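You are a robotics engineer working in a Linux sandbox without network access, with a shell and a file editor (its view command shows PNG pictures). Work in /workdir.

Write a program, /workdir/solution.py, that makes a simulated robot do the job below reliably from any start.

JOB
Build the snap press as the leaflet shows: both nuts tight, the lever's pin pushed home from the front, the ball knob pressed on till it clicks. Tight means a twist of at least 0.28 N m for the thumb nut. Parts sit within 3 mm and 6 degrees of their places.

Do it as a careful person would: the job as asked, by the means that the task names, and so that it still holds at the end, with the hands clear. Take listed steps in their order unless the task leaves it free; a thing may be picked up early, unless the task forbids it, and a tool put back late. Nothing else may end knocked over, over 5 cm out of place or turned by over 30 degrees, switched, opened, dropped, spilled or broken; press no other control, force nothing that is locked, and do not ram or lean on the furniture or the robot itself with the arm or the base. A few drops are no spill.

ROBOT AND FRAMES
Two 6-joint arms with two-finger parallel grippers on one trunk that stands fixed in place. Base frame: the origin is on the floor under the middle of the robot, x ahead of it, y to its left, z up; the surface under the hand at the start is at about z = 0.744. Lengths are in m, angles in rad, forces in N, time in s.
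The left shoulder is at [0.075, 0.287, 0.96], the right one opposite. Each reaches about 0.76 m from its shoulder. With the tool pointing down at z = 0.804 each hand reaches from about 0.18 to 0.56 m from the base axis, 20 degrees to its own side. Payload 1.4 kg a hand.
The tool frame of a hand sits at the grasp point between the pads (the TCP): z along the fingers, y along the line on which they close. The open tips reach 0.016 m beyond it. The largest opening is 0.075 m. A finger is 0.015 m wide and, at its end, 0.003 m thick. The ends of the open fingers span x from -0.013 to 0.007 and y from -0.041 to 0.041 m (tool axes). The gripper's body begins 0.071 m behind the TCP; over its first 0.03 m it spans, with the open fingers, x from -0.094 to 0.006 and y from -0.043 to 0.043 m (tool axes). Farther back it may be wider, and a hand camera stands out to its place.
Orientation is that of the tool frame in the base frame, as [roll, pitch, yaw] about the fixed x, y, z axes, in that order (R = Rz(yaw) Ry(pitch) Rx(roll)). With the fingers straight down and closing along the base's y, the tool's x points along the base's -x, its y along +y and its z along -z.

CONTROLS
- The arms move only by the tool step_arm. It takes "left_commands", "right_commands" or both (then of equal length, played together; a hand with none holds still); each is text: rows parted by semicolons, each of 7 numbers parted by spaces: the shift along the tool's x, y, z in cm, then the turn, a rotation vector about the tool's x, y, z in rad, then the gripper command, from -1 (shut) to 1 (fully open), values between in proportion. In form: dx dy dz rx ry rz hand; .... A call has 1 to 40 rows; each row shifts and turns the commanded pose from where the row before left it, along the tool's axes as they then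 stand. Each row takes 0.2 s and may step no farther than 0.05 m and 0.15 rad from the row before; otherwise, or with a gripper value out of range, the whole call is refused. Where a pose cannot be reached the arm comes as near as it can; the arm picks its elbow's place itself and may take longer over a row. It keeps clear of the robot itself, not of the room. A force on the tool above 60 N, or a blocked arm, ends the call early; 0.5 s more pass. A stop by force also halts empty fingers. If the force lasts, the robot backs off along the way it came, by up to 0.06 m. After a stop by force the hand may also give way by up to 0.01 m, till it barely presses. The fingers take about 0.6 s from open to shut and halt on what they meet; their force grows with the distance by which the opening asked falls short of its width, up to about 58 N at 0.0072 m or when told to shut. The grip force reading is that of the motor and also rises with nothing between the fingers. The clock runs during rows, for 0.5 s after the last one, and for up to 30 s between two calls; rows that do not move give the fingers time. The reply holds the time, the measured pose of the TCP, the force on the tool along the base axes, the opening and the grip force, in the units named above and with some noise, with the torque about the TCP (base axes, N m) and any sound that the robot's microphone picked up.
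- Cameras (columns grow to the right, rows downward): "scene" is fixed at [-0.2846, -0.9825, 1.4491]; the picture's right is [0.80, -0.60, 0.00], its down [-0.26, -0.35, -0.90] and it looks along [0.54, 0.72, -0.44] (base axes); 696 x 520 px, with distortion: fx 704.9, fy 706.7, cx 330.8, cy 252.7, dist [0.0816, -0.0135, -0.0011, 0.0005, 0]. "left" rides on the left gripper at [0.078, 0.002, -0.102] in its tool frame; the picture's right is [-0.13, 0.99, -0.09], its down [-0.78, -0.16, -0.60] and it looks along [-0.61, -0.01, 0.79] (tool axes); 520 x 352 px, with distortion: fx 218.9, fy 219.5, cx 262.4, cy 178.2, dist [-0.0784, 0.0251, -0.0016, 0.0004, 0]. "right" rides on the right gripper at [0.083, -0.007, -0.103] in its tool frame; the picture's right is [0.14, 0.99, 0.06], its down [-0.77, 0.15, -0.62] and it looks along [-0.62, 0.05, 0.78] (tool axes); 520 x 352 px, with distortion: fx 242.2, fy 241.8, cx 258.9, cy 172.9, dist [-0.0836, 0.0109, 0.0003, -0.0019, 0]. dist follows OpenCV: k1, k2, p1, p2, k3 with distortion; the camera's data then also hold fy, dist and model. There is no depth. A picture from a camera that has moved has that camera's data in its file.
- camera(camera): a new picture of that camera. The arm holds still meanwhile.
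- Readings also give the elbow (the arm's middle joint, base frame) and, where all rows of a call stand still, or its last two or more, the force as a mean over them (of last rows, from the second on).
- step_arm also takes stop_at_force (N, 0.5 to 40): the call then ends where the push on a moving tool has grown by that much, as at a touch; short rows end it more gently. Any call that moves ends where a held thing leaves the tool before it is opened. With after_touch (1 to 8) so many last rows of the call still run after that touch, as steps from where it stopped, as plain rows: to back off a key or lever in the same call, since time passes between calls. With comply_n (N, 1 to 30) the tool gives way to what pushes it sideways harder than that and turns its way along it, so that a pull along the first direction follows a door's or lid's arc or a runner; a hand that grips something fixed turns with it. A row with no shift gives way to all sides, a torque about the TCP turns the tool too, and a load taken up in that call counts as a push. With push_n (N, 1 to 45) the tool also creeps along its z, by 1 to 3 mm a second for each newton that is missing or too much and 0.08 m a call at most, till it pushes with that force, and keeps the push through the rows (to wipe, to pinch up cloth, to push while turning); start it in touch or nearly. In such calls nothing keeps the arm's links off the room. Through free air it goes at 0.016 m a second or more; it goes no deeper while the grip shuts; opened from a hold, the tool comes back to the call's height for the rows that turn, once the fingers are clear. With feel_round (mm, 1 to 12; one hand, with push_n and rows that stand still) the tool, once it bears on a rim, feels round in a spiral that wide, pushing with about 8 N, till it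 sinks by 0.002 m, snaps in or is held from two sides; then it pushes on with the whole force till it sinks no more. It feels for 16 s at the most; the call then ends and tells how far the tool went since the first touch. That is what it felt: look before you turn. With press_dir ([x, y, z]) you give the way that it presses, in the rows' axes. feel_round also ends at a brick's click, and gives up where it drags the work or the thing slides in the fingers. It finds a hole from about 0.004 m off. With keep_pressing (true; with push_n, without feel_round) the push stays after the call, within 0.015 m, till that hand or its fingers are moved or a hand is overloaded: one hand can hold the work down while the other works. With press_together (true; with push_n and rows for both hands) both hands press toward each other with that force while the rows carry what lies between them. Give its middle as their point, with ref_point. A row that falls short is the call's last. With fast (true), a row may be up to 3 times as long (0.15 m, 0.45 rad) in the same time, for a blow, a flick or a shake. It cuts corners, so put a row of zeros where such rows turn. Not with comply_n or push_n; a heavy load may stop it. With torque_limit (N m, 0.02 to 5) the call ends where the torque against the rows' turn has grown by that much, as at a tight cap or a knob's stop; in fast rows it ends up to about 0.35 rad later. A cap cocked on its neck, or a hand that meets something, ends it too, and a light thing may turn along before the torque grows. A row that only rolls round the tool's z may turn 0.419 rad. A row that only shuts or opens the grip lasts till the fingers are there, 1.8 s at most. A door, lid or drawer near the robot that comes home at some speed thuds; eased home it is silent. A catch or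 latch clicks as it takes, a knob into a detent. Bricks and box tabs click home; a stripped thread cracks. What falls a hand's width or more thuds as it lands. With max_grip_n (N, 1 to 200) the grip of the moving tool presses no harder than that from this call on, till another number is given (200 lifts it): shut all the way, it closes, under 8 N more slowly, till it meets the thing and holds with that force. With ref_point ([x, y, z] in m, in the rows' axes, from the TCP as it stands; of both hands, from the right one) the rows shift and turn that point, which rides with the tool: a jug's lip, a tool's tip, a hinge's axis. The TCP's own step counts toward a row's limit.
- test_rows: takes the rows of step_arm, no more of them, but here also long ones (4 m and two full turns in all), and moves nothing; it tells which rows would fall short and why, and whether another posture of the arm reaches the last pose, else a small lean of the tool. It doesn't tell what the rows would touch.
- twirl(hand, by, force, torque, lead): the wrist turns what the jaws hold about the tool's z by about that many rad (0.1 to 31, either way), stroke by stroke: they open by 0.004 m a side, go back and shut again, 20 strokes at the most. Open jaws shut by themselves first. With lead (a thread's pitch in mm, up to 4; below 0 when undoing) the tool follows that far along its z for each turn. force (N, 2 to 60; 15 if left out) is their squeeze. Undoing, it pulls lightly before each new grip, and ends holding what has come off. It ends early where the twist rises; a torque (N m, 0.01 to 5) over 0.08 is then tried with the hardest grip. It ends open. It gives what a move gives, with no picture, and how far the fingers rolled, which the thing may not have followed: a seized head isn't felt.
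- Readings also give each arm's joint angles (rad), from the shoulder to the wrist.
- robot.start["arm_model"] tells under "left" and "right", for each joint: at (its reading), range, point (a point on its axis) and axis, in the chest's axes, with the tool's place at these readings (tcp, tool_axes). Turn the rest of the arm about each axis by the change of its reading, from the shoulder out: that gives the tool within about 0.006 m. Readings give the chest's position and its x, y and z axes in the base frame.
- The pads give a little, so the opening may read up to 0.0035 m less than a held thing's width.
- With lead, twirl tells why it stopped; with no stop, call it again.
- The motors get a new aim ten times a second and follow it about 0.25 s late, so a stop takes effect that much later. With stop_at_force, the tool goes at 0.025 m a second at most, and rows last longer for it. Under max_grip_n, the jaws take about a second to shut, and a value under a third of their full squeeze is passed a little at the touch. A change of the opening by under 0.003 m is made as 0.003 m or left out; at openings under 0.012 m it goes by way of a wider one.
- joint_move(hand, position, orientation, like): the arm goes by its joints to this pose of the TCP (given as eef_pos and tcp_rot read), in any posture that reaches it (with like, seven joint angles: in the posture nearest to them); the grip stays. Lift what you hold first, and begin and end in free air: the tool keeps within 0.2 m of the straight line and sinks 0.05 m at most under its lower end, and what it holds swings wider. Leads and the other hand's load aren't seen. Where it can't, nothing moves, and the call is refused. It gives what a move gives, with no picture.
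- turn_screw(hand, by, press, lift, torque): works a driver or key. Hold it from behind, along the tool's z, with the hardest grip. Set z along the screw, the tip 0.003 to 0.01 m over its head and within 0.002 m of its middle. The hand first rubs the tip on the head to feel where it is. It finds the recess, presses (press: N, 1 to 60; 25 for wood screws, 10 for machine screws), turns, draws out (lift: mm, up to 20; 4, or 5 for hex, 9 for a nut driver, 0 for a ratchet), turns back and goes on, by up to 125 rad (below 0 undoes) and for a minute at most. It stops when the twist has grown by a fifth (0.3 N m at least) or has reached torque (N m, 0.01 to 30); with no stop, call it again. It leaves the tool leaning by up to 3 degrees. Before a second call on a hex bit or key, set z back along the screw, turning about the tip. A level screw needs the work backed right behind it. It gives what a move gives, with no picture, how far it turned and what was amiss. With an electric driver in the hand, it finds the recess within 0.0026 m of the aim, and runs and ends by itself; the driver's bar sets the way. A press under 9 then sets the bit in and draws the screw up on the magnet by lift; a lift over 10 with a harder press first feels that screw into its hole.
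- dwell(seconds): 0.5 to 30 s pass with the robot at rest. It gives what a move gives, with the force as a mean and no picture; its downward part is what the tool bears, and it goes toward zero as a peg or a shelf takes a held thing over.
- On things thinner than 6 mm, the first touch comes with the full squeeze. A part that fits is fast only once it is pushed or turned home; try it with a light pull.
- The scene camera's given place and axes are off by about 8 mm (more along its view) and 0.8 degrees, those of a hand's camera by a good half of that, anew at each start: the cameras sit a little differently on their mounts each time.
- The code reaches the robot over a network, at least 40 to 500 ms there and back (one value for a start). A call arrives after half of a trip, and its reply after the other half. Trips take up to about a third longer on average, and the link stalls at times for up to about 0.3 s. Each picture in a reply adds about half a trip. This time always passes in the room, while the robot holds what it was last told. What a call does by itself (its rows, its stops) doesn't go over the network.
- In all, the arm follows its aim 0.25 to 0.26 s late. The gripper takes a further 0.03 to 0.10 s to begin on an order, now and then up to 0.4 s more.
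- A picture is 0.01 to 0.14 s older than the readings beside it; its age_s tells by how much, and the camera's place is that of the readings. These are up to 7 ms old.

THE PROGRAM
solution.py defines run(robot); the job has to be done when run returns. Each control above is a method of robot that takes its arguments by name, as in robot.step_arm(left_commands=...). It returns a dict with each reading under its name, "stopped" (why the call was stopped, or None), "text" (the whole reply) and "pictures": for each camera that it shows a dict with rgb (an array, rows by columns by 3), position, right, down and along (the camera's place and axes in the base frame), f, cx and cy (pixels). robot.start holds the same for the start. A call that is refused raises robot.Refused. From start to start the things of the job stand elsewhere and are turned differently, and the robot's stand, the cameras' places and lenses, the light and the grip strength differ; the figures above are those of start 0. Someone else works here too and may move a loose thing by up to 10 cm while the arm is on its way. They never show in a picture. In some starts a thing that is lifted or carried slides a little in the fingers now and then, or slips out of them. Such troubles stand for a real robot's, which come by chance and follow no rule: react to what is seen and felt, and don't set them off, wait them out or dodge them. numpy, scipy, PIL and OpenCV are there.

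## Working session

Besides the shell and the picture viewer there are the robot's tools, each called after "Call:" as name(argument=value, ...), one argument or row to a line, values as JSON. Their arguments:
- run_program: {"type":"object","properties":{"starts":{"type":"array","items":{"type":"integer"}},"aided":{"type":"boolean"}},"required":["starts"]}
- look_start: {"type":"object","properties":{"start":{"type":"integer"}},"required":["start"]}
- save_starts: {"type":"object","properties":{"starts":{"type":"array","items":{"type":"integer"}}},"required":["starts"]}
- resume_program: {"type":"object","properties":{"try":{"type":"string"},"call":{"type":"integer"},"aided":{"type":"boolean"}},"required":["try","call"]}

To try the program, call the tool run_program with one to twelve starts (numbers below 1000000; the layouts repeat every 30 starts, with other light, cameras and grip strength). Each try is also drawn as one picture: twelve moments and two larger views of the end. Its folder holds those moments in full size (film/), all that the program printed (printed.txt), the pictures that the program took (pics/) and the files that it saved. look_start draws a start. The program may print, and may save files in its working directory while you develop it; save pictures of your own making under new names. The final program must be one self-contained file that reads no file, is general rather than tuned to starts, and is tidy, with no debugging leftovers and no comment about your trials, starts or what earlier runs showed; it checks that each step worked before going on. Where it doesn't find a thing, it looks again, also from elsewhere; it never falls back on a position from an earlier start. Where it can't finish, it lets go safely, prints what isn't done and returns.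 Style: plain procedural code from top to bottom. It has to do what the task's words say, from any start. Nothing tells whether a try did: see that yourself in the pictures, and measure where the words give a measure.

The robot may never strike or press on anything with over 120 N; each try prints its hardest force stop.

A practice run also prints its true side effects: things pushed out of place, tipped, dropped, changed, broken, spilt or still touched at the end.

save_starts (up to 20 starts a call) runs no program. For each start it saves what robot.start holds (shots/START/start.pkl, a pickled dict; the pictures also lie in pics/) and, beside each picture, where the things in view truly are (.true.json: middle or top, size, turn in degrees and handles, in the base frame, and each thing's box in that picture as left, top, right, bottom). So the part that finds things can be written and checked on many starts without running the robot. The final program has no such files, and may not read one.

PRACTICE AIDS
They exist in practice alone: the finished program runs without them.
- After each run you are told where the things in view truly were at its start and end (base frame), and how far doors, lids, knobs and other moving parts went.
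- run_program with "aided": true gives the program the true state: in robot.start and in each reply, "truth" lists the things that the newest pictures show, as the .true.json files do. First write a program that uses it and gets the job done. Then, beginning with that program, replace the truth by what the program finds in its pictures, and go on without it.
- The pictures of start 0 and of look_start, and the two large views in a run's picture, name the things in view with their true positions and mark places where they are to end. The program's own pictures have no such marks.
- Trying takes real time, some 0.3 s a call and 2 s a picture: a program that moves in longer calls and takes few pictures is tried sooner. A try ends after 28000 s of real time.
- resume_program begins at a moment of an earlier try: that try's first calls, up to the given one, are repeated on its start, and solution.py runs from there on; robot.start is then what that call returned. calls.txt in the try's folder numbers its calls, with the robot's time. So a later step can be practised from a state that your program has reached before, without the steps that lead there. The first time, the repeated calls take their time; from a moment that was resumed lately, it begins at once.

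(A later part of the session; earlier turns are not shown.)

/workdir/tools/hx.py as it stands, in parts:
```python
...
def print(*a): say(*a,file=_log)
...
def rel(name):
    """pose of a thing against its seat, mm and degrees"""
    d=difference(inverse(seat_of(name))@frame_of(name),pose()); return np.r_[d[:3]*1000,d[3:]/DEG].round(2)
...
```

```bash
cd /workdir; cat src/k_fitting.py src/l_nuts.py src/m_job.py; cat tools/hx.py tools/driver.py tools/resume.sh tools/ev.py tools/lg.sh tools/ed.py
```

```text
# ---------------------------------------------------------------- fitting parts
# The joints stick and slip by more than the parts' clearance. So a part is leaned, set down short of
# its opening and dragged across it: its edge dips in, and the opening guides it.

PEGS = ('lower die', 'ram', 'lever', 'pin')
PRESS_FITS = ('pin', 'knob')
LEAN = 5 * DEG


def over_seat(name, offset, lean=(0, 0, 0)):
    return tool_for(name, seat_of(name) @ leading_end(name) @ pose(offset, lean) @ inverse(leading_end(name)))


def move_part(name, offset, lean=(0, 0, 0), force=None):
    hand, point = things[name]['hand'], (frame_of(name) @ leading_end(name))[:3, 3]
    glide(hand, over_seat(name, offset, lean), 0.004, None if force is None else torques_for(hand, point, seat_of(name)[:3, :3] @ force))
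    print('      ', (np.array(offset) * 1000).round(1), force, (offset_of(name) * 1000).round(1), rel(name)[3:].round(1), arms[hand]['force'])
    return offset_of(name)


def ways_across(name, mouth):
    """The directions in which a part can be dragged, each with its lean, the best first."""
    hand, kind = things[name]['hand'], kind_of(name)
    ways = (turn(EZ, (45, 135, 225, 315)) if kind == 'die table' else ROUND[::2] if PINCHES[kind][0] is ROUND else TWO_WAYS)[:, :3, 0]
    leans = np.cross(EZ, ways) * (LEAN if kind in PEGS else -LEAN)
    joints = joints_wanted(hand, over_seat(name, mouth * EZ, leans))
    gaps = gaps_of(hand, joints, arms[hand]['width'], [name])[0].min(1)
    in_plane = np.abs(ways @ (inverse(things[name]['frame'])[:3, 1]))
    order = np.argsort(in_plane - 10 * np.minimum(room_to_move(joints), 0.1) - 300 * np.minimum(gaps, 0.003))
    return [(ways[k], leans[k]) for k in order[:4] if k == order[0] or room_to_move(joints[k]) > -0.05]


def drag_in(name, mouth, way, lean, hands):
    side, hover = np.cross(EZ, way), (mouth + 0.004) * EZ - 0.003 * way
    move_part(name, offset_of(name) * (1, 1, 0) + (mouth + 0.008) * EZ, lean, np.zeros(3))
    move_part(name, hover + 0.002 * EZ, lean)
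    watch(name, hands)
    for _ in range(4):
        miss = move_part(name, hover, lean) - hover
        if abs(miss @ side) < 0.0006 and length(miss) < 0.002:
            break
    aside = np.zeros(3)
    for step in range(9):
        offset = move_part(name, (mouth - 0.001) * EZ + (step - 3) * MM * way + aside, lean, 0.45 * step * way - 2.5 * EZ)
        aside -= 0.5 * side * (offset @ side)
        if offset[2] < mouth - 0.004 or offset @ way > 0.003:
            break
    if length(offset[:2]) > 0.005:
        return False
    if name in PRESS_FITS:
        return press_in(name, mouth - 0.005, 22)
    return start_thread(name, mouth) if kind_of(name) == 'nut' else sink(name, mouth - 0.009, 3)


def sink(name, level, tries):
    """Lowers a part that has found its opening, rocking it and pressing harder where it sticks."""
    offset, stuck = offset_of(name), 0
    centre, lowest = np.clip(offset[:2], -0.001, 0.001), offset[2]
    while offset[2] > level + 0.002 and stuck < tries:
        rock = min(stuck, 3) * np.array([np.cos(2.4 * stuck), np.sin(2.4 * stuck), (-1) ** stuck])
        offset = move_part(name, (*centre, max(level, offset[2] - 0.015)), rock * DEG, rock * (0.4, 0.4, 0) - 1.5 * stuck * EZ)
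        stuck, lowest = (0, offset[2]) if offset[2] < lowest - 0.0015 else (stuck + 1, lowest)
    return stuck < tries


def press_in(name, level, most):
    """Pushes a tight part in as far as a level or a click, rocking it and pushing harder where it sticks."""
    offset, push = offset_of(name), 4
    for step in range(30):
        if offset[2] < level or push > most or length(offset[:2]) > 0.006 or things[name]['fast']:
            break
        rock = 1.2 * DEG * np.array([np.cos(2.4 * step), np.sin(2.4 * step), (-1) ** step])
        before, offset = offset, move_part(name, (offset[2] - 0.002) * EZ, rock, -push * EZ)
        push += 3 * (offset[2] > before[2] - 0.001)
    return offset[2] < level or things[name]['fast']


def call_other_eye(name, mouth):
    """Brings the free hand's camera to the part; gives the hands that see it."""
    hand, form = things[name]['hand'], things[name]['shape']
    other = OTHER[hand]
    points = apply(frame_of(name), form['rim'][form['rim'][:, 2] < form['low'][2] + 20, :3] * MM)
    beside = joints_wanted(hand, over_seat(name, np.outer((0, mouth / 2, mouth + 0.01), EZ)))
    view = viewpoint(other, points, 0.12 + form['high'][1] * 0.5 * MM, [camera_frame(hand)], beside, [name])
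    if view is None:
        return [hand]
    go(other, view)
    return [hand, other]


def insert(name):
    """Brings a held part over its seat and into each opening on its way."""
    hand, mouths = things[name]['hand'], np.array(SEATS[name][2]) * things[name]['size'] * MM
    hands = [hand, OTHER[hand]] if name == 'pin' else [hand]
    if not is_engaged(name):
        go(hand, joints_wanted(hand, over_seat(name, (mouths[0] + 0.018) * EZ)))
        watch(name, hands)
        move_part(name, (mouths[0] + 0.008) * EZ)
    for mouth in mouths[kind_of(name) in ('spring', 'guide bar'):]:
        ways = ways_across(name, mouth)
        for attempt in range(9):
            if attempt == 8 or not sink(name, mouth + 0.008, 6):
                draw_back(name)
                raise Trouble('the %s does not go in' % name)
            if attempt == 2 and len(hands) == 1:
                move_part(name, (mouth + 0.008) * EZ, force=np.zeros(3))
                hands = call_other_eye(name, mouth)
            if offset_of(name)[2] < mouth - 0.006 or drag_in(name, mouth, *ways[attempt % len(ways)], hands):
                break
        print('entered', name, attempt + 1)


def draw_back(name):
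    move_part(name, (SEATS[name][2][0] + 20) * MM * EZ, force=EZ)


# ---------------------------------------------------------------- the nuts

TIGHT = 0.28
PITCH = 1.25
STEP = 7.5
STROKE = turn(EZ, -np.arange(0, 600, STEP))


def widest_stroke(name, holds):
    """Of the holds (hand, grasp, width), the hand that turns a nut farthest at one go, and its tool poses in the seat's frame."""
    strokes = []
    for hand, grasp, width in holds:
        tools = STROKE @ grasp
        costs = cost_of(name, hand, seat_of(name) @ tools, np.full(len(tools), width + 3 * JAW_PLAY), 0.02 * EZ)
        for limit in (1.2, 5):
            for run in np.split(np.arange(len(tools)), np.flatnonzero(costs > limit)):
                if len(run) > 3:
                    strokes.append((len(run) / limit * (limit + 0.8 - costs[run[1:]].mean()) / limit, hand, tools[run[1:]]))
    if not strokes:
        raise Trouble('no hand can turn the ' + name)
    return max(strokes, key=lambda stroke: stroke[0])[1:]


def start_thread(name, mouth):
    """Turns a nut on a little and tries it with a light pull."""
    for angle in (0, -15, -30):
        low = move_part(name, (mouth - 0.002) * EZ, angle * DEG * EZ, -2.5 * EZ)
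    high = move_part(name, low + 0.004 * EZ, -30 * DEG * EZ, 2 * EZ)
    return high[2] < low[2] + 0.005 and length(high[:2]) < 0.004


def tighten(name):
    """Runs a nut down with a grip that slips on it once it is snug, then twists it tight with the full grip."""
    hand, tools = widest_stroke(name, [(hand, *hold) for hand in HANDS for hold in zip(*grasps_of(name, hand)[:2])])
    arm, size, snug = arms[hand], things[name]['size'] * MM, False
    width, height = 28 * size, max(offset_of(name)[2], 0)
    print('tighten', name, hand, len(tools), round(np.arccos(-tools[0, 2, 2]) / DEG), round(height * 1000, 1))
    park(OTHER[hand])
    arm['opening'] = width + 3 * JAW_PLAY
    go(hand, joints_wanted(hand, backed_off(seat_of(name) @ shift(z=height) @ tools[0], 0.035)))
    look(hand)
    for _ in range(int(12 * 360 / STEP / (len(tools) - 1))):
        stroke = seat_of(name) @ shift(z=max(height, 0) + 0.001) @ tools
        glide(hand, stroke[0], 0.006)
        set_jaws(hand, 0 if snug else width - 0.003)
        if snug and arm['width'] < width - 0.005:
            break
        for part in np.array_split(stroke[1:], len(stroke) - 1 if snug else 1):
            follow(hand, joints_wanted(hand, part), np.zeros(6))
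            height -= len(part) * STEP / 360 * PITCH * size
            twist = arm['torque'][2]
            print('      stroke %.1f mm %.2f Nm' % (height * 1000, twist), arm['width'], arm['squeeze'], arm['force'])
            if twist > 2 * TIGHT:
                break
        if snug and twist > 2 * TIGHT:
            things[name]['fast'] = True
            break
        set_jaws(hand, width + 3 * JAW_PLAY)
        follow(hand, joints_wanted(hand, stroke[::-1]))
        snug = twist > 0.6 * TIGHT or height < -0.0015
    withdraw(hand, width + 3 * JAW_PLAY)
    find_in_seat(name, [look(hand, ['base', 'head'])])


# ---------------------------------------------------------------- the job


def set_in(name):
    take(name)
    insert(name)
    if not sink(name, 0, 8) and offset_of(name)[2] > 0.004:
        draw_back(name)
        raise Trouble('the %s sticks' % name)
    move_part(name, offset_of(name) - 0.002 * EZ, force=-2 * EZ)
    find_in_seat(name, [let_go(name)])


def screw_on(name):
    if things[name]['hand'] or things[name]['lost'] or not is_engaged(name):
        take(name)
        hand = things[name]['hand']
        _, tools = widest_stroke(name, [(hand, inverse(things[name]['frame']), arms[hand]['width'])])
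        things[name]['frame'] = inverse(tools[max(len(tools) // 2 - 2, 0)])
        insert(name)
        if not find_in_seat(name, [let_go(name)]):
            raise Trouble('the %s is not to be seen on its stud' % name)
    tighten(name)


def line_up(lever):
    """Moves the lever, looking after each move, till its hole is in line with those of the clevis."""
    aim = np.zeros(3)
    for _ in range(8):
        move_part(lever, aim, force=np.zeros(3))
        watch(lever, HANDS)
        miss = offset_of(lever) * (0, 1, 1)
        print('   place', rel(lever).round(1))
        if length(miss) < 0.0006:
            break
        aim -= 0.4 * np.clip(miss, -0.002, 0.002)


def hinge(lever, pin):
    """One hand holds the lever in the clevis while the other pushes the pin home."""
    take(pin)
    if not (is_engaged(lever) and is_engaged(pin) and offset_of(pin)[2] < 0.015):
        if is_engaged(pin):
            draw_back(pin)
        take(lever)
        insert(lever)
        sink(lever, 0, 4)
        go(things[pin]['hand'], joints_wanted(things[pin]['hand'], over_seat(pin, 0.045 * EZ)))
        line_up(lever)
        insert(pin)
    for most in (28, 44):
        press_in(pin, -0.01, most)
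        move_part(pin, offset_of(pin) * EZ, force=np.zeros(3))
        watch(pin, HANDS)
        print('   pressed', rel(pin).round(1))
        if offset_of(pin)[2] > 0.015:
            raise Trouble('the pin does not pass the lever')
        if offset_of(pin)[2] < 0.0005:
            break
    shots = [let_go(name) for name in (pin, lever) if things[name]['hand']]
    find_in_seat(pin, shots)
    find_in_seat(lever, shots)


def knob_swing():
    return (inverse(seat_of('lever')) @ frame_of('knob'))[0, 3]


def press_on(name):
    """Presses the knob on till it clicks, and leaves the lever in the middle of its sideways play."""
    take(name)
    hand = things[name]['hand']
    insert(name)
    press_in(name, -0.012, 44)
    move_part(name, offset_of(name) * EZ, force=np.zeros(3))
    for _ in range(5):
        loosen('lever', doubt_of(0, 0, 1.5, 1.5))
        watch(name, [hand])
        if abs(knob_swing()) < 0.001:
            break
        glide(hand, pose(-knob_swing() * seat_of('lever')[:3, 0]) @ arms[hand]['tool'], 0.004, np.zeros(6))
    loosen('lever', doubt_of(0, 0, 1.5, 1.5))
    find_in_seat(name, [let_go(name)])


def is_done(name):
    thing = things[name]
    seated = not thing['lost'] and not thing['hand'] and is_engaged(name) and offset_of(name)[2] < (0.003 if name == 'head' else 0.002)
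    return seated and (thing['fast'] or kind_of(name) not in ('nut', 'knob')) and (name != 'knob' or abs(knob_swing()) < 0.0025)


def carry_out(step, *names):
    """Repeats a step till its parts are seen in their seats."""
    for _ in range(9):
        try:
            for other in SEATS:
                if things[other]['hand'] and other not in names:
                    set_aside(other)
                if things[other]['lost']:
                    seek(other)
            if all(map(is_done, names)):
                for name in names:
                    print('DONE', name, rel(name).round(1))
                    believe_on(name, *SEATS[name][:2], doubt_of(0.3, 0.3, 2, 2) if name == 'lever' else doubt_of(0.3, 0.3, 0.3, 0.3))
                    things[name]['built'] = True
                return
            step(*names)
        except Trouble as trouble:
            print('Trying again:', trouble)
    raise Trouble('the %s cannot be fitted' % names[-1])


def stand_clear(hand):
    try:
        for name in held_by(hand):
            if is_engaged(name):
                let_go(name)
            else:
                set_aside(name)
        park(hand)
    except (Trouble, state['robot'].Refused) as trouble:
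        print('The %s hand is not clear: %s' % (hand, trouble))


STEPS = [(set_in, name) for name in list(SEATS)[:8]] + [(screw_on, 'nut 1'), (screw_on, 'nut 2'), (hinge, 'lever', 'pin'), (press_on, 'knob')]


def run(robot):
    begin(robot)
    try:
        survey()
        for step in STEPS:
            carry_out(*step)
        print('The press is built.')
    except (Trouble, robot.Refused) as trouble:
        print('Stopped:', trouble)
        print('Not fitted:', ', '.join(name for name in SEATS if not things.get(name, {}).get('built')))
    if 'base' in things:
        stand_clear('right')
        stand_clear('left')
"""dev harness: counts calls, saves annotated pictures and checkpoints"""
import os; os.environ['OMP_NUM_THREADS']='1'
import lib
from lib import *
_log=open('log.txt','w',1); say=print
def print(*a): say(*a,file=_log)
lib.print=print
class Rob:
    def __init__(s,r,n=0): s.r=r; s.n=n; s.start=r.start; s.Refused=r.Refused; s.truth={}; s.last=None
    def __getattr__(s,k):
        f=getattr(s.r,k)
        def g(**a):
            o=f(**a); s.n+=1; s.last=o
            for t in o.get('truth') or []: s.truth[t['name']]=t
            if k!='camera':
                ex=[l for l in o['text'].split('\n') if l and 'joints allow' not in l and not l.startswith(('time','left_','right_','chest','stops so far','head pan'))]
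                if ex or o['stopped']: print('   [%d]'%s.n,o['stopped'] or '',' | '.join(ex)[:300])
            return o
        return g
_look=lib.look
QUIET=[0]
def look(hand,names=None):
    s=_look(hand,names); n=state['robot'].n
    pickle.dump(dict(hand=hand,picture=state['robot'].last['pictures'][hand],readings=state['readings'],arms=arms,spread=np.float32(state['spread']),things={k:{a:b for a,b in t.items() if a!='shape'} for k,t in things.items()},seen=s['seen']),open('s%04d.pkl'%n,'wb'))
    if things: cv2.imwrite('a%04d%s.jpg'%(n,hand[0]),draw(s,2),[1,88])
    if not QUIET[0]: print('   look',n,hand[0],' '.join('%s%.0f%s'%(k[:2],v*100,'!'*int(s['jolted'][k])) for k,v in s['seen'].items()))
    return s
lib.look=look
def save(tag=''):
    n=state['robot'].n; print('CHECKPOINT',n,tag,'t=%.0f'%state['readings']['time'])
    pickle.dump((arms,{k:{a:b for a,b in t.items() if a!='shape'} for k,t in things.items()},{k:v for k,v in state.items() if k not in('robot','shots')}),open('c%d.pkl'%n,'wb'))
def restore(robot,run,n):
    a,t,s=pickle.load(open('/workdir/runs/%s/c%d.pkl'%(run,n),'rb')); arms.clear(); arms.update(a); things.clear(); things.update(t); state.update(s,robot=Rob(robot,n))
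    for k,t in things.items(): t['shape']=SHAPES[kind_of(k)]
    [t.setdefault('fast',False) for t in things.values()]; things['base']['built']=True
    old=[arms[h]['read'] for h in HANDS]
    if 'left_eef_pos' in robot.start: take_readings(robot.start)
    print('restored; differs',[np.round(length(o[:3,3]-arms[h]['read'][:3,3])*1000,1) for o,h in zip(old,HANDS)])
TN={'die table':'die table','fence':'edge fence','guide bar':'guide bar','head':'press head','lever':'press lever','knob':'ball knob','rack':'pin rack','peg board':'peg board','parts board':'parts board','spring':'return spring','nut':'thumb nut','lower die':'lower die','pin':'pivot pin','ram':'ram'}
def rel(name):
    """pose of a thing against its seat, mm and degrees"""
    d=difference(inverse(seat_of(name))@frame_of(name),pose()); return np.r_[d[:3]*1000,d[3:]/DEG].round(2)
lib.rel=rel; lib.save=save
def work(first,last):
    t0=time.time()
    try:
        if first is None: survey()
        for k,step in list(enumerate(STEPS))[first:last]:
            save('%d %s'%(k,step[-1])); carry_out(*step)
        if last>=len(STEPS): say('BUILT'); print('BUILT'); stand_clear('right'); stand_clear('left')
    except Trouble as e: say(e); print('STOPPED',e)
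    except Exception:
        import traceback; say(traceback.format_exc()[-300:]); print('CRASH',traceback.format_exc())
    save('end'); say(round(time.time()-t0))
import sys; sys.path.insert(0,'/workdir/tools')
from hx import *
def run(robot):
    begin(Rob(robot)); work(None,99)
#!/bin/bash
# resume.sh RUN CALL FROM TO : writes a dev solution.py that goes on from a checkpoint with STEPS[FROM:TO]
cat > /workdir/solution.py <<F
import sys; sys.path.insert(0,'/workdir/tools')
from hx import *
def run(robot):
    restore(robot,'$1',$2); work($3,$4)
F
"""ev.py RUN : one line of events per start"""
import sys,glob,re
for d in sorted(glob.glob('/workdir/runs/%s*'%sys.argv[1])):
    o=[]; n=0; pl=0
    for l in open(d+'/log.txt'):
        l=re.sub(r' +',' ',l.strip()).replace('[ ','[').replace(' ]',']'); w=l.split()
        if not w: continue
        if w[0]=='look': n=w[1]
        elif w[0]=='CHECKPOINT': o.append('|%s@%s'%(''.join(x[:2] for x in w[3:-1]) or 'end',w[1]))
        elif w[0]=='pick':
            if float(w[-3])>3.5 or w[-1]!='0' or w[1]=='head': o.append('%s%s%.0f%s'%(w[1][:2],w[-4][0].upper(),float(w[-3]),'s'+w[-1] if w[-1]!='0' else ''))
        elif w[0]=='aside': o.append('>')
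        elif w[0]=='draw': o.append('DRAW%s'%n+('inf' if 'inf' in l else ''))
        elif w[0]=='entered':
            if w[-1]!='1': o.append('e'+w[1][:2]+w[-1])
        elif w[0]=='Trying': o.append('!%s(%s)'%(n,l[18:]))
        elif w[0]=='confirm':
            v=[float(x) for x in re.search(r'\[(.*?)\]',l).group(1).split()]
            if not v or max(v)+sum(v)/len(v)<.88: o.append('?%s%s'%(w[1][:2],n))
        elif w[0]=='find_near': o.append('F'+w[1][:2])
        elif w[0]=='slid?': o.append('slid')
        elif w[0]=='hand': o.append('HANDOVER%s'%n)
        elif w[0]=='place': o.append('.')
        elif w[0]=='pressed': o.append('p'+w[3])
        elif w[0] in('STOPPED','CRASH','BUILT'): o.append(w[0])
        elif re.match(r'\[\d+\]$',w[0]) and 'snap' not in l and 'left the tool' in l: o.append('~')
        elif re.match(r'\[\d+\]$',w[0]) and 'snap' not in l:
            m=re.search(r'\(row \d+: (.*?)[;(]',l); o.append(w[0]+(m.group(1)[-22:] if m else re.sub(r'stopped in row.*?: ','',l[len(w[0]):])[:45]))
    s=' '.join(o); s=re.sub(r'(\|\w+@\d+ )+(?=\|)','',s).replace('. ','.')
    print(d[14:],s[:int(sys.argv[2]) if len(sys.argv)>2 else 900])
#!/bin/bash
cat /workdir/runs/$1*/log.txt | sed -E 's/ +/ /g; s/\[ /[/g; s/ \]/]/g; s/(\.[0-9])[0-9]{2,}/\1/g; s/\. / /g; s/\.\]/]/g' | cut -c1-${2:-130}
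import glob
def sub(a,b,count=1):
    hits=[f for f in sorted(glob.glob('/workdir/src/*.py')) if a in open(f).read()]
    n=sum(open(f).read().count(a) for f in hits)
    if n!=count: print('!! %d matches: %s'%(n,a[:70])); return
    for f in hits: s=open(f).read(); open(f,'w').write(s.replace(a,b))
def func(text):
    """replaces the top-level function of the same name"""
    import re
    text=text.strip('\n')+'\n\n\n'; name=re.match(r'def (\w+)',text).group(1)
    for f in sorted(glob.glob('/workdir/src/*.py')):
        s=open(f).read(); m=re.search(r'^def %s\(.*?(?=^\S|\Z)'%name,s,re.S|re.M)
        if m: open(f,'w').write(s[:m.start()]+text+s[m.end():]); return
    print('!! no function',name)
```

```bash
cd /workdir; cat > tools/build.py <<'E'
"""build.py [OUT] : joins src/*.py into a stand-alone file without the development prints"""
import glob,re,sys,ast
KEEP=("'Trying again","'Stopped","'Not fitted","'The ")
out=[]
for f in sorted(glob.glob('/workdir/src/*.py')):
    lines=[]
    for l in open(f).read().strip('\n').split('\n'):
        t=l.strip()
        if t.startswith('print(') and not t[6:].startswith(KEEP): continue
        if "'jolted'" in t or t.endswith('# dev'): continue
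        lines.append(l)
    out.append('\n'.join(lines))
s='\n\n\n'.join(out)+'\n'
ast.parse(s); assert 'rel(' not in s
open(sys.argv[1] if len(sys.argv)>1 else '/workdir/solution.py','w').write(s)
print(len(s.split('\n')),'lines')
E
python tools/build.py /tmp/sol.py; grep -n "print(" /tmp/sol.py
ls runs | tail -8; sed -n '/CHECKPOINT 1122/,$p' runs/037*34/log.txt | sed -E 's/ +/ /g; s/\[ /[/g; s/ \]/]/g; s/(\.[0-9])[0-9]{2,}/\1/g; s/\. / /g; s/\.\]/]/g' | cut -c1-120 | head -150
```

```text
1906 lines
1874:            print('Trying again:', trouble)
1887:        print('The %s hand is not clear: %s' % (hand, trouble))
1899:        print('The press is built.')
1901:        print('Stopped:', trouble)
1902:        print('Not fitted:', ', '.join(name for name in SEATS if not things.get(name, {}).get('built')))
035_start18
036_start18
037_start31
037_start33
037_start34
037_start38
037_start41
037_start44
CHECKPOINT 1122 11 knob t=1971
pick knob left 0.8 skew 0
 look 1125 l ba65 sp71 pe77 ra73 nu81 gu70 kn72
 look 1127 l ba65 sp71 pe75 ra74 nu89! kn55
 look 1130 l sp60 pe70 ra75 kn58
grip knob left w 31.6 31.5 s 0.9 [1.1 0.4 -0.9]
 look 1134 l kn80
carry knob 0.3
 look 1136 l ba60 nu50 le45 kn75
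 [0 0 27] None [-1.3 1.7 26.2] [0.6 0.1 0.1] [0 -0.1 0.2]
 [-1.3 1.7 27] [0 0 0] [-2.5 4 25.6] [4.1 -2.2 0.4] [0.2 0.7 -0.7]
 [-1.5 -2.6 25] None [-2.5 0.8 25.1] [4.1 -2.3 0.8] [0.4 0.4 -0.6]
 look 1140 l ba54 nu56 le53 kn73
 [-1.5 -2.6 23] None [-0.1 -1.8 23.1] [4.5 -2.6 -0.2] [0.4 0.4 -1.4]
 [-1.5 -2.6 23] None [-3.4 -1 23] [4.4 -2.6 0.4] [0.4 0.9 -1.4]
 [-1.5 -2.6 23] None [-0.9 -3.2 22.9] [4.4 -2.6 -0] [-0.7 0.5 -0.8]
 [-1.5 -2.6 23] None [-1.4 -2.4 22.9] [4.4 -2.6 0] [1.6 -0.6 0.4]
 [-1.5 -2.6 18] [0 0 -2.5] [-3 -1.6 18.7] [4.1 -2.6 0.1] [-1.2 2.9 -0.3]
 [-0.2 -2.2 18] [0.2 0.39 -2.5] [-1.5 -2 20.1] [4.2 -2.8 -0.2] [-1.1 2.9 -0.4]
 [0.4 -1.4 18] [0.45 0.7 -2.5] [0.7 -1.3 20] [4.4 -2.4 -0.1] [-1.3 2.9 0.4]
 [0.4 -0.2 18] [0.6 1.1 -2.5] [1.6 0.1 20] [4.3 -2.8 -0.1] [1.1 3.6 0.1]
 [0.3 1 18] [0.9 1.5 -2.5] [1.3 1.5 20] [4.5 -2.8 -0.1] [0.6 2.2 0.6]
 [0.6 2 18] [1.1 1.9 -2.5] [2.6 1 19.7] [4.8 -2.7 -0.5] [0.5 2.1 0.3]
 [0.4 3.2 18] [1.35 2.3 -2.5] [1.2 7.4 20.4] [5 -3.1 -0.1] [-1.2 2.4 1.2]
 [1.2 7.4 27] [0 0 0] [2.8 6.7 26.8] [-3.9 2.6 -0.3] [-0.9 0.3 1]
 [1.5 2.6 25] None [1.6 6.3 26.5] [-4 2.4 0.2] [1.8 -0.1 -1.2]
 look 1154 l ba58 nu54 le50 kn69
 [1.5 2.6 23] None [3.5 -0.4 23.2] [-4.2 2.4 -0.5] [-1.2 -0.2 0.9]
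 [1.5 2.6 23] None [0.4 3 23.2] [-4.3 2.4 0.3] [0.1 0.2 0.2]
 [1.5 2.6 23] None [3.1 0.5 23.2] [-4.2 2.7 -0.5] [-2.3 -0.6 -0.4]
 [1.5 2.6 23] None [1.3 3.5 23.3] [-4.3 2.3 0.2] [1.8 0.6 -0.6]
 [1.5 2.6 18] [-0 -0 -2.5] [1 3.8 18.7] [-4.6 2.3 0.2] [1.5 3.8 -0.3]
 [1.4 1.5 18] [-0.2 -0.39 -2.5] [1.7 0.8 19.4] [-4.6 2.2 0.4] [0 2.1 -1.2]
 [0.5 0.9 18] [-0.45 -0.7 -2.5] [0.5 1 19.2] [-4.6 2.3 0.4] [1.6 3.8 -0.5]
 [-0 0 18] [-0.6 -1.1 -2.5] [-1.3 0.6 19.2] [-4.6 2.3 0.5] [2.2 4 -1.9]
 [0.1 -1.2 18] [-0.9 -1.5 -2.5] [-0.9 -1.9 19.1] [-4.5 2.5 0.5] [0.4 3.7 -1.2]
 [-0.5 -2 18] [-1.1 -1.9 -2.5] [-1 -2.7 19.1] [-4.6 2.3 0.4] [2.4 4.3 -1.8]
 [-1.2 -2.8 18] [-1.35 -2.3 -2.5] [-3.9 -3.6 19.1] [-4.5 2.5 0.8] [0 5.3 -0.4]
 [0 0 27] [0 0 0] [-1.4 -1.1 24.5] [-0.4 0.4 0.1] [1.6 0.5 -0.9]
 [-1.3 -1.2 27] [0 0 0] [-2.1 -2.9 27] [-4.5 0.2 -0.1] [-0.3 -0.4 0.6]
 [0 3 25] None [0.2 2.2 25.4] [-4.8 -0.2 0.1] [1 0.1 0.2]
 look 1170 l ba58 nu51 le53 kn68
 look 1171 r nu50 le54 kn52
 [0 3 23] None [-0.4 4.5 23.6] [-4.8 -0.2 0.3] [0.6 0.1 0.4]
 [0 3 18] [-0 -0 -2.5] [-1.9 3.1 18.1] [-5.2 0.1 0.5] [0.7 3.1 -0.3]
 [1 2 18] [-0 -0.45 -2.5] [3.5 -1.8 18.6] [-5.1 0 -0.5] [0.4 2.4 -1.2]
 [-0.8 1 18] [-0 -0.9 -2.5] [1 -1 18.7] [-5.1 -0.1 -0.6] [1.1 4.1 -0.8]
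 [-1.3 0 18] [-0 -1.35 -2.5] [-0.2 -2 18.6] [-5.2 -0.1 -0.5] [1.7 4.1 -1.3]
 [-1.2 -1 18] [-0 -1.8 -2.5] [1.4 -5 18.5] [-5 0.1 -0.6] [-0.5 4 -0.4]
 [1.4 -5 27] [0 0 0] [0.8 -7.7 25] [4.4 0.5 0] [-0.8 -1.3 -1.4]
 [-0 -3 25] None [-1.1 -4.2 24.5] [4.8 0.2 0.1] [2.1 0.5 -0.5]
 look 1180 l ba58 nu51 le50 kn68
 look 1181 r nu57 le57 kn47
 [-0 -3 23] None [-0.9 -2.9 23.2] [5 -0.3 0.2] [-1.7 -0.2 -0.4]
 [-0 -3 23] None [1.9 -4.4 23.2] [5.1 -0.2 -0.2] [-1.6 -0.2 0.9]
 [-0 -3 23] None [-0.7 -2.5 23.2] [5 -0.2 0.3] [0.8 0.6 0.1]
 [-0 -3 23] None [0.3 -4.1 22.7] [4.9 -0.1 -0] [-1.3 -0.6 0.1]
 [-0 -3 18] [0 0 -2.5] [0.4 -3 17.7] [4.6 0 -0.2] [0.6 2.9 -0.3]
 [-0.2 -2 18] [0 0.45 -2.5] [0.9 -3.1 18.7] [4.6 -0.2 -0.2] [1 2.9 0.2]
 [-0.6 -1 18] [0 0.9 -2.5] [-2.2 -0.8 11.8] [5 0.8 -0.3] [0.9 1.3 0.8]
entered knob 4
 [0 0 9.8] [-0 -0 -4] [-2.8 -4.3 2.5] [0.3 1 1] [-1.7 0.2 -1.2]
 [0 0 0.5] [-0 -0 -4] [0.8 -1.3 0.6] [-0.8 0.9 -1.3] [0.1 4.3 0.3]
 [-0 -0 -1.4] [-0 -0 -4] [-0.6 -1.5 0.5] [-0.8 -1.2 1] [1.2 5.3 0.1]
 [-0 -0 -1.5] [-0 -0 -7] [1.2 -3 0.1] [-0.2 0.7 -1.4] [-0.9 7.7 -0.3]
 [-0 -0 -1.9] [-0 -0 -10] [2.6 -2.3 -0.1] [-0.7 0.1 -0.3] [-1.3 11.5 -0.1]
 [-0 -0 -2.1] [-0 -0 -13] [0.5 -3.1 -1] [-0.1 -0.6 -1.5] [2.6 15.2 1]
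 [-0 -0 -3] [-0 -0 -16] [4.8 -3.9 -0.8] [0.3 0.9 -0.7] [-0.4 17.5 -0.2]
 [0 -0 -0.8] [0 0 0] [2.8 -0.2 0.7] [0 0.1 -0.4] [0.8 1.8 0.8]
 look 1197 l ba58 nu57 le51 kn76
 look 1199 l ba55! nu52 le54 kn76
 look 1201 l ba57 nu56 le52 kn74
 look 1203 l ba57 nu53 le51 kn70
 look 1205 l ba57 nu53 le50 kn77
 look 1210 l ba59 nu52 he53 gu47 le52 di74
confirm knob [0.75] [-0 -0 1.5 0 -0.2 -0]
pick knob left 0.3 skew 0
 look 1214 l ba62 ra71 nu51 nu42 pi59 he60 gu63 le65 di69 fe78 kn75
 look 1216 l ba58 nu43 he75 gu80! le57 fe83 kn66!
 look 1219 l ba57 nu62 gu70 le61 fe78 kn64
grip knob left w 31.6 31.5 s 0.9 [0.7 -0.5 -1.1]
 look 1223 l ba58 nu44 le60 kn69!
entered knob 1
 [-0 -0 -0.1] [-0 -0 -4] [0.3 -2.7 -1] [0.5 -0.1 1] [1 4.3 -0.2]
 [-0 -0 -3] [-0 -0 -4] [1.3 -3.1 2.5] [-0.1 -0.1 -1.9] [2.3 3.9 1.3]
 [0 0 0.5] [-0 -0 -7] [0.5 -3.6 2.6] [0.3 -1.1 0.9] [-3.1 9.2 -1.4]
 [0 0 0.6] [-0 -0 -10] [1.9 -4.2 2.5] [-0.3 0.1 -1.6] [2.4 8.6 1.7]
 [0 0 0.5] [-0 -0 -13] [3.6 -4.9 3] [-0.5 -0.3 0.3] [2.8 11.8 -0.1]
 [0 -0 3] [0 0 0] [-1.5 -2.7 1.9] [-0.4 0.1 -0.1] [1.9 0.1 0.9]
 look 1230 l ba59 nu48 le54 kn68
 look 1234 l ba56 nu55 he68 gu77 le57! fe83
confirm knob [0.68] [-0.2 -0 1.9 0.1 -0.5 -0]
pick knob left 0.2 skew 0
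 look 1236 l ba62 pe69 ra66 nu51 pi61 he70 le49 di76 fe81 kn62
 look 1238 l ba68 pe72 nu61 pi70 he67 le49 fe77 kn65!
 look 1241 l ba68 sp67 ra80 nu56 he77 le44 fe75! kn74!
grip knob left w 31.6 30.9 s 0.9 [0.2 0 -1.3]
 look 1245 l ba64 nu62 le51 kn66
entered knob 1
 [-0 -0 -0.6] [-0 -0 -4] [0.7 -2.1 -1.9] [0.2 -0.4 1.2] [-1.4 4.8 -0.9]
 [-0 -0 -3.9] [-0 -0 -4] [2.1 -1.5 2.2] [-0.1 0 -1.7] [2.9 3.7 0.1]
 [0 0 0.2] [-0 -0 -7] [2.4 -3.3 2.4] [0.5 -1 0.4] [-1.6 7.8 -1]
 [0 0 0.4] [-0 -0 -10] [4 -2.5 2.3] [0.1 -0.2 -1.5] [1.9 9.6 0.7]
 [0 0 0.3] [-0 -0 -13] [5.6 -4.5 2.9] [-0.4 -0.4 -0.4] [-1.7 13.8 -0.9]
 [0 -0 2.9] [0 0 0] [-0.1 -1.6 1.3] [-0.3 0.1 -0.3] [1.6 0.1 1.7]
 look 1252 l ba66 nu60 le43 kn61
 look 1254 l ba67 nu52 le46 kn60
 look 1256 l ba66 nu58 le55! kn66
 look 1258 l ba66 nu59 le39 kn66
 look 1260 l ba64 nu56 le48 kn62
 look 1264 l ba64 pe74 ra74 nu47 pi62 he73 le43 di78 fe78
confirm knob [0.64] [-0.2 -0 1.8 0.3 -1.4 0.1]
pick knob left 0.3 skew 0
 look 1266 l ba65 pe71 ra71 nu53 pi59 he70 le42 di68 fe84 kn70!
 look 1268 l ba62 sp67 pe79 ra77 nu56 pi68 he76 le41 di79 fe79 kn61
 look 1271 l ba64 sp67 ra80 nu64 he76 le44 fe71 kn72!
grip knob left w 31.6 30.9 s 0.9 [-0.8 0.2 -2.8]
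 look 1277 l ba65 nu65 le53! kn69
entered knob 1
 [-0 -0 -0.1] [-0 -0 -4] [4.2 -2.9 0.2] [1.3 -0.2 0.6] [-1 5.1 -0.7]
 [-0 -0 -1.8] [-0 -0 -4] [3.3 -0.4 2.4] [0.1 0.2 -1.6] [2 2.7 0.3]
 [0 0 0.4] [-0 -0 -7] [4.1 -2.2 2.9] [0.8 -0.9 0.3] [-0.7 7.7 -0.8]
 [0 0 0.9] [-0 -0 -10] [4.6 -1.5 2.1] [0.5 0.1 -2.1] [3.7 8.5 1]
 [0 0 0.1] [-0 -0 -13] [7.6 -3.1 2.8] [-0.3 -0.2 -0.7] [-0.6 13.4 -1]
 [0 -0 2.8] [0 0 0] [-0 -1.2 1.2] [-0.5 0.2 -0.3] [-1.6 0.7 0.3]
 look 1284 l ba68 nu69 le53! kn65
 look 1286 l ba65 nu59 le42 kn67
 look 1288 l ba65 nu61 le34 kn68
 look 1290 l ba67 nu63 le35 kn68
 look 1292 l ba67 nu62 le34 kn68
 look 1297 l ba68 pe71 ra74 nu55 pi70! he64 le37 fe75
confirm knob [0.61] [0.1 0.1 8.9 0 -0.5 0.1]
pick knob left 0.2 skew 0
 look 1299 l ba67 pe72 ra70 nu49 pi56 he66 le43 di75 fe80 kn69
 look 1301 l ba68 pe72 ra76 nu65 pi68 he70 le36 fe78 kn64!
 look 1304 l ba67 sp70 nu62 he81 le38 fe69 kn73!
grip knob left w 31.6 31.2 s 0.9 [0.6 -0.5 1.2]
 look 1308 l ba66 nu66 le38 kn56
entered knob 1
 [0 0 1.8] [-0 -0 -4] [0.5 -0.7 0.2] [0.5 0.2 1.3] [-1.6 6.1 -1.7]
 [-0 -0 -1.8] [-0 -0 -4] [1.2 1.7 4.1] [0.3 0.2 -1.1] [2.7 3 -0.6]
 [0 0 2.1] [-0 -0 -7] [2.7 -1.3 4.4] [0.4 -1 0.7] [-2.9 7.9 -2.1]
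 [0 0 2.4] [-0 -0 -10] [2.9 1.3 4.3] [0 0.4 -1.4] [2.3 8.6 -0.5]
 [0 0 2.3] [-0 -0 -13] [4.9 -0.6 4.5] [-0.2 0.1 -0.2] [-1.1 13.7 -1.3]
 [0 0 2.5] [-0 -0 -16] [5 0.8 4.5] [0.4 -0.4 -1.5] [2.1 15.1 0.1]
 [0 0 2.5] [-0 -0 -19] [7.7 -4.3 4.5] [0.5 1.1 -0.8] [0.9 17.5 -0.2]
 [0 -0 4.5] [0 0 0] [-1.7 1 3.8] [0.4 0.4 0.4] [2.4 1.3 0.3]
 look 1317 l ba64 nu59 le32 kn63!
 look 1319 l ba66 nu60 le36 kn63
 look 1323 l ba67 ra75 nu60 pi71 he73 le44 di84 fe77
```

```bash
cd /workdir; ls runs/037_start34 | grep -v -E '^(a|s|c)[0-9]+' ; for s in 31 33 38 41; do echo == $s; sed -n '/entered knob/,$p' runs/037*$s/log.txt | sed -E 's/ +/ /g; s/\[ /[/g; s/ \]/]/g; s/(\.[0-9])[0-9]{2,}/\1/g; s/\. / /g; s/\.\]/]/g' | grep -v look | cut -c1-100 | head -24; done;  echo == 34; tail -60 runs/037*34/log.txt | sed -E 's/ +/ /g; s/\[ /[/g; s/ \]/]/g; s/(\.[0-9])[0-9]{2,}/\1/g; s/\. / /g; s/\.\]/]/g' | grep -v look| cut -c1-100 | tail -28
```

```text
calls.txt
film
film.png
log.txt
pics
printed.txt
solution.py
== 31
entered knob 1
 [0 0 11.5] [-0 -0 -4] [-1 -2.4 6.7] [0.8 0.5 1.4] [-1.2 -0.2 -0.3]
 [0 0 4.7] [-0 -0 -4] [-1.2 0 1.3] [-0.9 1.3 -0.5] [1.8 4 -0.2]
 [-0 -0 -0.7] [-0 -0 -4] [0.2 -0.3 0.9] [-0 -1.3 0.7] [0 6 -1.5]
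 [-0 -0 -1.1] [-0 -0 -7] [1.2 -1.5 0.2] [0.4 0.8 -1.4] [-2 6.8 -0.9]
 [-0 -0 -1.8] [-0 -0 -10] [0.6 0.1 -0.5] [-0.6 -0 0.5] [-1.7 12.1 1.2]
 [-0 -0 -2.5] [-0 -0 -13] [0.4 -0.3 -1.2] [0.2 -0.9 -1] [-1.5 14.4 -0.2]
 [-0 -0 -3.2] [-0 -0 -16] [1.9 -0.8 -1.7] [-0 1 0.5] [-3.2 16.1 -0.2]
 [1219] heard: snap
 [-0 -0 -3.7] [-0 -0 -19] [0.8 -1.1 -3.5] [-0.5 -1.1 -1.1] [-2 19.7 -0.2]
 [0 -0 -3.5] [0 0 0] [3.5 -0.8 -0.6] [0.1 -0.3 -0.4] [-0.9 0.5 0.7]
confirm knob [0.73] [-0 -0 1 0.1 0.1 -0]
DONE knob [-0 -0 1 0.1 0.1 -0]
BUILT
CHECKPOINT 1235 end t=2523
== 33
entered knob 8
 [0 0 6.3] [-0 -0 -4] [-2.2 -0.8 3.1] [0.4 0.1 1.9] [1.2 2.6 0.2]
 [0 0 1.1] [-0 -0 -4] [-0.9 0.8 1.7] [-1 0.1 -0.4] [-0.2 4.4 1.5]
 [-0 -0 -0.3] [-0 -0 -4] [0.3 0 1.3] [-0.5 -1.3 1.1] [0.1 5 -0.1]
 [-0 -0 -0.7] [-0 -0 -7] [1.7 -1.3 1.1] [0.8 0.3 -1.2] [0.8 7.6 -1.3]
 [-0 -0 -0.9] [-0 -0 -10] [1.7 0.9 0.7] [-0.1 -0.4 0.9] [-1.3 10.9 0.2]
 [-0 -0 -1.3] [-0 -0 -13] [-1 0.3 0.3] [0.8 -1.2 -0.5] [-0.6 13.7 -0.2]
 [-0 -0 -1.7] [-0 -0 -16] [1.8 1.6 0] [0.4 0.9 1.2] [-3.5 17.2 1]
 [-0 -0 -2] [-0 -0 -19] [-0.6 1.5 -0.1] [0.1 -1 -0.9] [-0.6 21 -0.6]
 [859] heard: snap
 [-0 -0 -2.1] [-0 -0 -22] [-0.1 0.8 -1.5] [0.3 -0.2 1.3] [-2.4 21.7 -0.7]
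 [-0 0 -1.5] [0 0 0] [0.8 -0.4 -1.7] [0 -0.2 -0.3] [1.1 1.6 0.5]
confirm knob [0.8] [-0.1 -0 0.3 0 -0.2 -0]
DONE knob [-0.1 -0 0.3 0 -0.2 -0]
BUILT
CHECKPOINT 867 end t=1347
== 38
entered knob 1
 [0 0 12] [-0 -0 -4] [-2.6 -3 6.7] [0.1 1.2 1] [0.1 0.4 -0.2]
 [0 0 4.7] [-0 -0 -4] [-1.5 -1.4 2.2] [-1.2 1.2 -1] [1.7 4.5 0.3]
 [0 0 0.2] [-0 -0 -4] [-0.2 -1.5 2.4] [-0.5 -1.1 1.2] [-0.2 5.7 -0.2]
 [0 0 0.4] [-0 -0 -7] [0.9 -2.3 1.9] [-0 0.4 -0.8] [-1.4 8.1 -0.3]
 [-0 -0 -0.1] [-0 -0 -10] [2 -2.1 1.7] [-0.4 0 0.6] [-2.2 12.6 0.3]
 [-0 -0 -0.3] [-0 -0 -13] [0.9 -1.7 1.9] [-0 -0.4 -1.1] [1.7 14.9 -0.8]
 [857] heard: snap
 [-0 -0 -0.1] [-0 -0 -16] [2.7 -3.6 0.9] [0 1.3 0.1] [-1.3 19.5 0.1]
 [0 -0 0.9] [0 0 0] [0.6 -2.3 0.5] [-0 0.4 -0] [0.5 1.6 -0.5]
confirm knob [0.82] [-0 -0 0.2 -0.1 -0.6 0]
DONE knob [-0 -0 0.2 -0.1 -0.6 0]
BUILT
CHECKPOINT 864 end t=1672
== 41
entered knob 1
 [0 0 11.8] [-0 -0 -4] [-2.2 -4.7 5.4] [-0.5 0.6 1.2] [-2 0 -0.2]
 [0 0 3.4] [-0 -0 -4] [-0.2 -3.1 1.4] [-1.3 1.3 -1.3] [0.2 3.7 0.8]
 [-0 -0 -0.6] [-0 -0 -4] [0.6 -2.5 1.3] [-0.4 -1.2 0.7] [0.6 6.3 0.5]
 [-0 -0 -0.7] [-0 -0 -7] [0.9 -3.4 1] [0.2 0.7 -1] [-1.3 7.6 -0.4]
 [850] heard: snap
 [-0 -0 -1] [-0 -0 -10] [1.3 -2.4 0.3] [-0.4 0.4 -0.2] [-1.2 13.3 1.2]
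 [0 -0 0.3] [0 0 0] [0.5 -2.8 0.1] [-0.5 0.4 -0.2] [-0.3 0.6 1.1]
confirm knob [0.61] [0 0 0.3 -0 -0.2 0]
DONE knob [0 0 0.3 -0 -0.2 0]
BUILT
CHECKPOINT 861 end t=1646
== 34
entered knob 1
 [-0 -0 -0.7] [-0 -0 -4] [2.3 -2.1 -2] [0.8 0 0.7] [-2.2 5.4 -0.1]
 [-0 -0 -4] [-0 -0 -4] [2.4 -1.9 1.9] [0.3 0.4 -1.7] [2.2 2 0.7]
 [-0 -0 -0.1] [-0 -0 -7] [6.1 -3.2 2.6] [0.5 -1 0.2] [-1.6 6.4 -1.2]
 [0 -0 2.6] [0 0 0] [1.6 -1.9 1.6] [-0.2 0 -0.1] [1.7 -0.8 1.6]
confirm knob [0.58] [-0.1 -0 2.4 0 -0.4 -0]
pick knob left 0.2 skew 0
grip knob left w 31.6 31.1 s 0.9 [-0.4 0.5 0.2]
entered knob 1
 [0 0 0.4] [-0 -0 -4] [4.3 -3.2 -1.3] [0.7 -0.3 0.3] [-1 5.3 -0.5]
 [-0 -0 -3.3] [-0 -0 -4] [2.8 -1.5 1.9] [0.2 0.2 -1.8] [2.2 2.7 0.2]
 [-0 -0 -0.1] [-0 -0 -7] [5.9 -3.8 3.2] [0.4 -1.2 -0.1] [-0.9 8.1 -1.7]
 [0 -0 3.2] [0 0 0] [-0.4 -1.2 1.4] [-0.1 0.1 -0.3] [3.3 -1.8 0.7]
confirm knob [0.69] [0.1 0 2.6 0 -0.4 0.1]
pick knob left 0.2 skew 0
grip knob left w 31.6 31.1 s 0.9 [2 -1.6 2]
entered knob 1
 [0 0 0.2] [-0 -0 -4] [0.8 -1.5 0.3] [0.4 -0 0.9] [-1.8 5 -0.5]
 [-0 -0 -1.7] [-0 -0 -4] [0.7 -1 2.6] [-0 0.4 -1.3] [2.9 3.1 1.7]
 [0 0 0.6] [-0 -0 -7] [2.6 -2.6 3] [0.3 -0.9 0.4] [-1.7 8.1 -1.1]
 [0 0 1] [-0 -0 -10] [2 -0.5 3.1] [0.3 0.3 -0.5] [2.5 10.6 0.4]
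 [0 0 1.1] [-0 -0 -13] [4.6 -2.5 3.7] [-0.8 -0.2 0.1] [-2 13.7 -1]
 [0 0 1.7] [-0 -0 -16] [3.8 -2.3 3.3] [-0 -0.6 -1.2] [3.9 15.1 0.1]
 [0 0 1.3] [-0 -0 -19] [6.6 -8.1 3.5] [0.4 0.5 -0.9] [-0.4 19.3 -1.1]
 [0 -0 3.5] [0 0 0] [-0.8 -2.9 2.4] [-0.1 0.6 0.1] [0.9 1.4 -0.7]
confirm knob [0.69] [-0.1 0 2.8 -0.1 0.6 -0.1]
STOPPED the knob cannot be fitted
CHECKPOINT 1438 end t=2335
```

```bash
cd /workdir; python tools/ev.py 037 700; for s in 33 41; do sed -n '/CHECKPOINT.*nut 1/,/CHECKPOINT.*nut 2/p' runs/037*$s/log.txt | sed -E 's/ +/ /g; s/\[ /[/g; s/ \]/]/g; s/\. / /g; s/\.\]/]/g' | grep -E 'stroke|tighten|grip|left the|confirm' | cut -c1-130 | head -32; done
```

```text
037_start31 |dita@20 heL3 > Fdi DRAW44 Fdi DRAW62inf diL12s10 > ~ !73(die table slipped out) Fdi Fdi DRAW82 !84(die table is not where it was) Fdi Fdi ?di94 Fdi Fdi Fdi DRAW104 !107(die table is not where it was) Fdi ?di112 Fdi diL7 > |fe@179 Ffe DRAW183 !185(fence is not where it was) Ffe Ffe DRAW194 Ffe DRAW210 Ffe feR4 > |ra@403 ~ !411(ram slipped out) Fra ?ra418 Fra ?ra420 Fra ?ra422 Fra |he@453 heL0 !461(head is not where it was) Fhe heL0 ~ !478(head slipped out) Fhe heL1 ehe2 |nu1@536 enu2 ~ ~ ~ ~ ~ |nu2@783 !786(nut 2 is not where it was) Fnu ?nu826 !826(nut 2 is not to be seen on its stud) |pi@1079 ........p-0.2 |kn@1187 BUILT |end@1235
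037_start33 |dita@20 heL3 > |sp2@172 ?sp214 |he@286 heL0 |pi@570 ...p1.2 p1.|kn@687 ekn8 BUILT |end@867
037_start34 |dita@20 Fdi DRAW25 Fdi diL7 > diL7 > diR4 |fe@143 efe2 |sp2@239 !241(spring 2 is not where it was) Fsp ?sp283 |he@354 heL3 > heR1 |nu1@418 ~ ~ ~ ~ ~ |nu2@631 [632]joint 4 at its end  !631(left arm was stopped) ?nu668 !668(nut 2 is not to be seen on its stud) ~ ~ ~ |pi@1012 .......p0.1 |kn@1122 ekn4 STOPPED |end@1438
037_start38 |dita@20 Fdi heL3 > diL5 > |he@309 heR0 |nu1@367 ~ ~ ~ ~ ~ ~ ~ |pi@705 leL4 > ........p-0.6 |kn@826 BUILT |end@864
037_start41 ?le20 |dita@20 Fle |sp2@163 ?sp202 |he@278 heL1 |nu1@320 ~ ?nu450 |nu2@454 ?nu494 !494(nut 2 is not to be seen on its stud) ?nu711 |pi@715 .p0.6 p0.3 |kn@822 BUILT |end@861
037_start44 ?le20 |dita@20 Fle diL5 > |fe@101 Ffe DRAW106 Ffe DRAW122 Ffe DRAW138 Ffe feLinf !156(rasp reaches the fence) Ffe DRAW160 Ffe DRAW178 Ffe DRAW196 Ffe feLinf !214(rasp reaches the fence) Ffe DRAW218 Ffe DRAW236 Ffe DRAW254 Ffe feLinf !272(rasp reaches the fence) Ffe DRAW276inf DRAW276inf DRAW276inf feLinf !276(rasp reaches the fence) Ffe DRAW280inf DRAW280inf DRAW280inf feLinf !280(rasp reaches the fence) Ffe DRAW284inf DRAW284inf DRAW284inf feLinf !284(rasp reaches the fence) Ffe DRAW288inf DRAW288inf DRAW288inf feLinf !288(rasp reaches the fence) Ffe DRAW292inf DRAW292inf DRAW292inf feLinf !292(rasp reaches the fence) Ffe DRAW296inf DRAW296inf DRAW296inf feLinf !296(rasp reaches the fence) 
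grip nut 1 left w 27.3 25.8 s 0.976 [-0.9 0.5 -1.4]
confirm nut 1 [0.67] [0.1 0 6.5 1.1 0.6 0]
tighten nut 1 left 32 0 6.5
 stroke 5.7 mm 0.02 Nm 0.0264 20.1 [0.5 -0.4 -0.4]
 stroke 4.9 mm -0.01 Nm 0.026 14.2 [1.8 -1.2 -0.7]
 stroke 4.1 mm 0.00 Nm 0.026 15.6 [0.5 -0.7 0.2]
 stroke 3.3 mm 0.04 Nm 0.0264 20.0 [1.5 0.4 0.5]
 stroke 2.5 mm 0.01 Nm 0.0264 20.2 [1.3 -0.7 -1.1]
 stroke 1.7 mm 0.00 Nm 0.0262 15.8 [-0.4 0.7 -0.2]
 stroke 1.0 mm 0.05 Nm 0.026 15.5 [1.7 -1.2 -0.3]
 stroke 0.2 mm 0.42 Nm 0.0258 20.2 [0.7 -0.8 0.5]
 stroke 0.1 mm 0.62 Nm 0.0264 54.4 [-4.1 -1.2 1]
confirm nut 1 [0.65] [0 -0 2.2 0.9 0.2 -0]
tighten nut 1 left 32 0 2.2
 stroke 1.4 mm 0.28 Nm 0.026 20.8 [1.4 -0.8 2.2]
 stroke 1.4 mm 0.72 Nm 0.0262 53.8 [-3.8 0.5 -1.3]
confirm nut 1 [0.66] [0.3 -0 1.4 1.4 0 -0]
grip nut 1 right w 27.3 25.8 s 0.975 [0 -0.9 -1.4]
confirm nut 1 [0.52] [-0.2 0.3 10 -0.5 1.5 0]
tighten nut 1 left 31 8 9.9
 stroke 9.2 mm 0.04 Nm 0.0262 16.2 [1.3 -0.9 0.9]
 stroke 8.4 mm 0.00 Nm 0.0266 16.1 [2 -3.5 2.1]
 stroke 7.7 mm 0.02 Nm 0.026 15.6 [0.7 -0.5 1.9]
 stroke 6.9 mm 0.03 Nm 0.0266 16.5 [1.4 0.4 0.1]
 stroke 6.1 mm 0.02 Nm 0.0261 15.9 [2.1 -3.4 0]
 stroke 5.4 mm 0.03 Nm 0.0266 16.4 [1.1 -0.7 0.3]
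 stroke 4.6 mm 0.00 Nm 0.0261 16.0 [1.3 -1.2 0]
 stroke 3.9 mm 0.02 Nm 0.0266 17.2 [2.7 -2.9 0.3]
 stroke 3.1 mm 0.05 Nm 0.026 16.2 [1 -1 -0.5]
 stroke 2.3 mm 0.02 Nm 0.0267 17.1 [1.5 -2.2 -0.4]
 stroke 1.6 mm 0.02 Nm 0.0258 13.7 [0.8 -2 0.4]
 stroke 0.8 mm 0.07 Nm 0.025 7.9 [3.5 0 1.9]
 [425] stopped in row 15 (left hand): the held thing left the tool; the commanded pose is now the measured one stopped in row 15 (
 stroke 0.0 mm 0.06 Nm 0.0236 0.7 [-1.6 0.2 0]
 stroke -0.7 mm 0.07 Nm 0.025 8.5 [2.9 0.1 1.4]
 stroke -1.5 mm 0.14 Nm 0.0266 18.1 [1.5 -1.6 -0.4]
 stroke -2.2 mm 0.13 Nm 0.0266 18.9 [2.7 -2.5 0.8]
 stroke -2.3 mm 0.48 Nm 0.0256 57.8 [1.5 1.2 1.1]
 stroke -2.3 mm 0.69 Nm 0.0256 58.1 [-0.5 0.4 -0.3]
confirm nut 1 [0.43] [0 -0 1.1 -0.4 -0.6 -0]
confirm nut 1 [0.43 0.49] [0.3 -0.2 1.8 0.6 1.6 -0]
```

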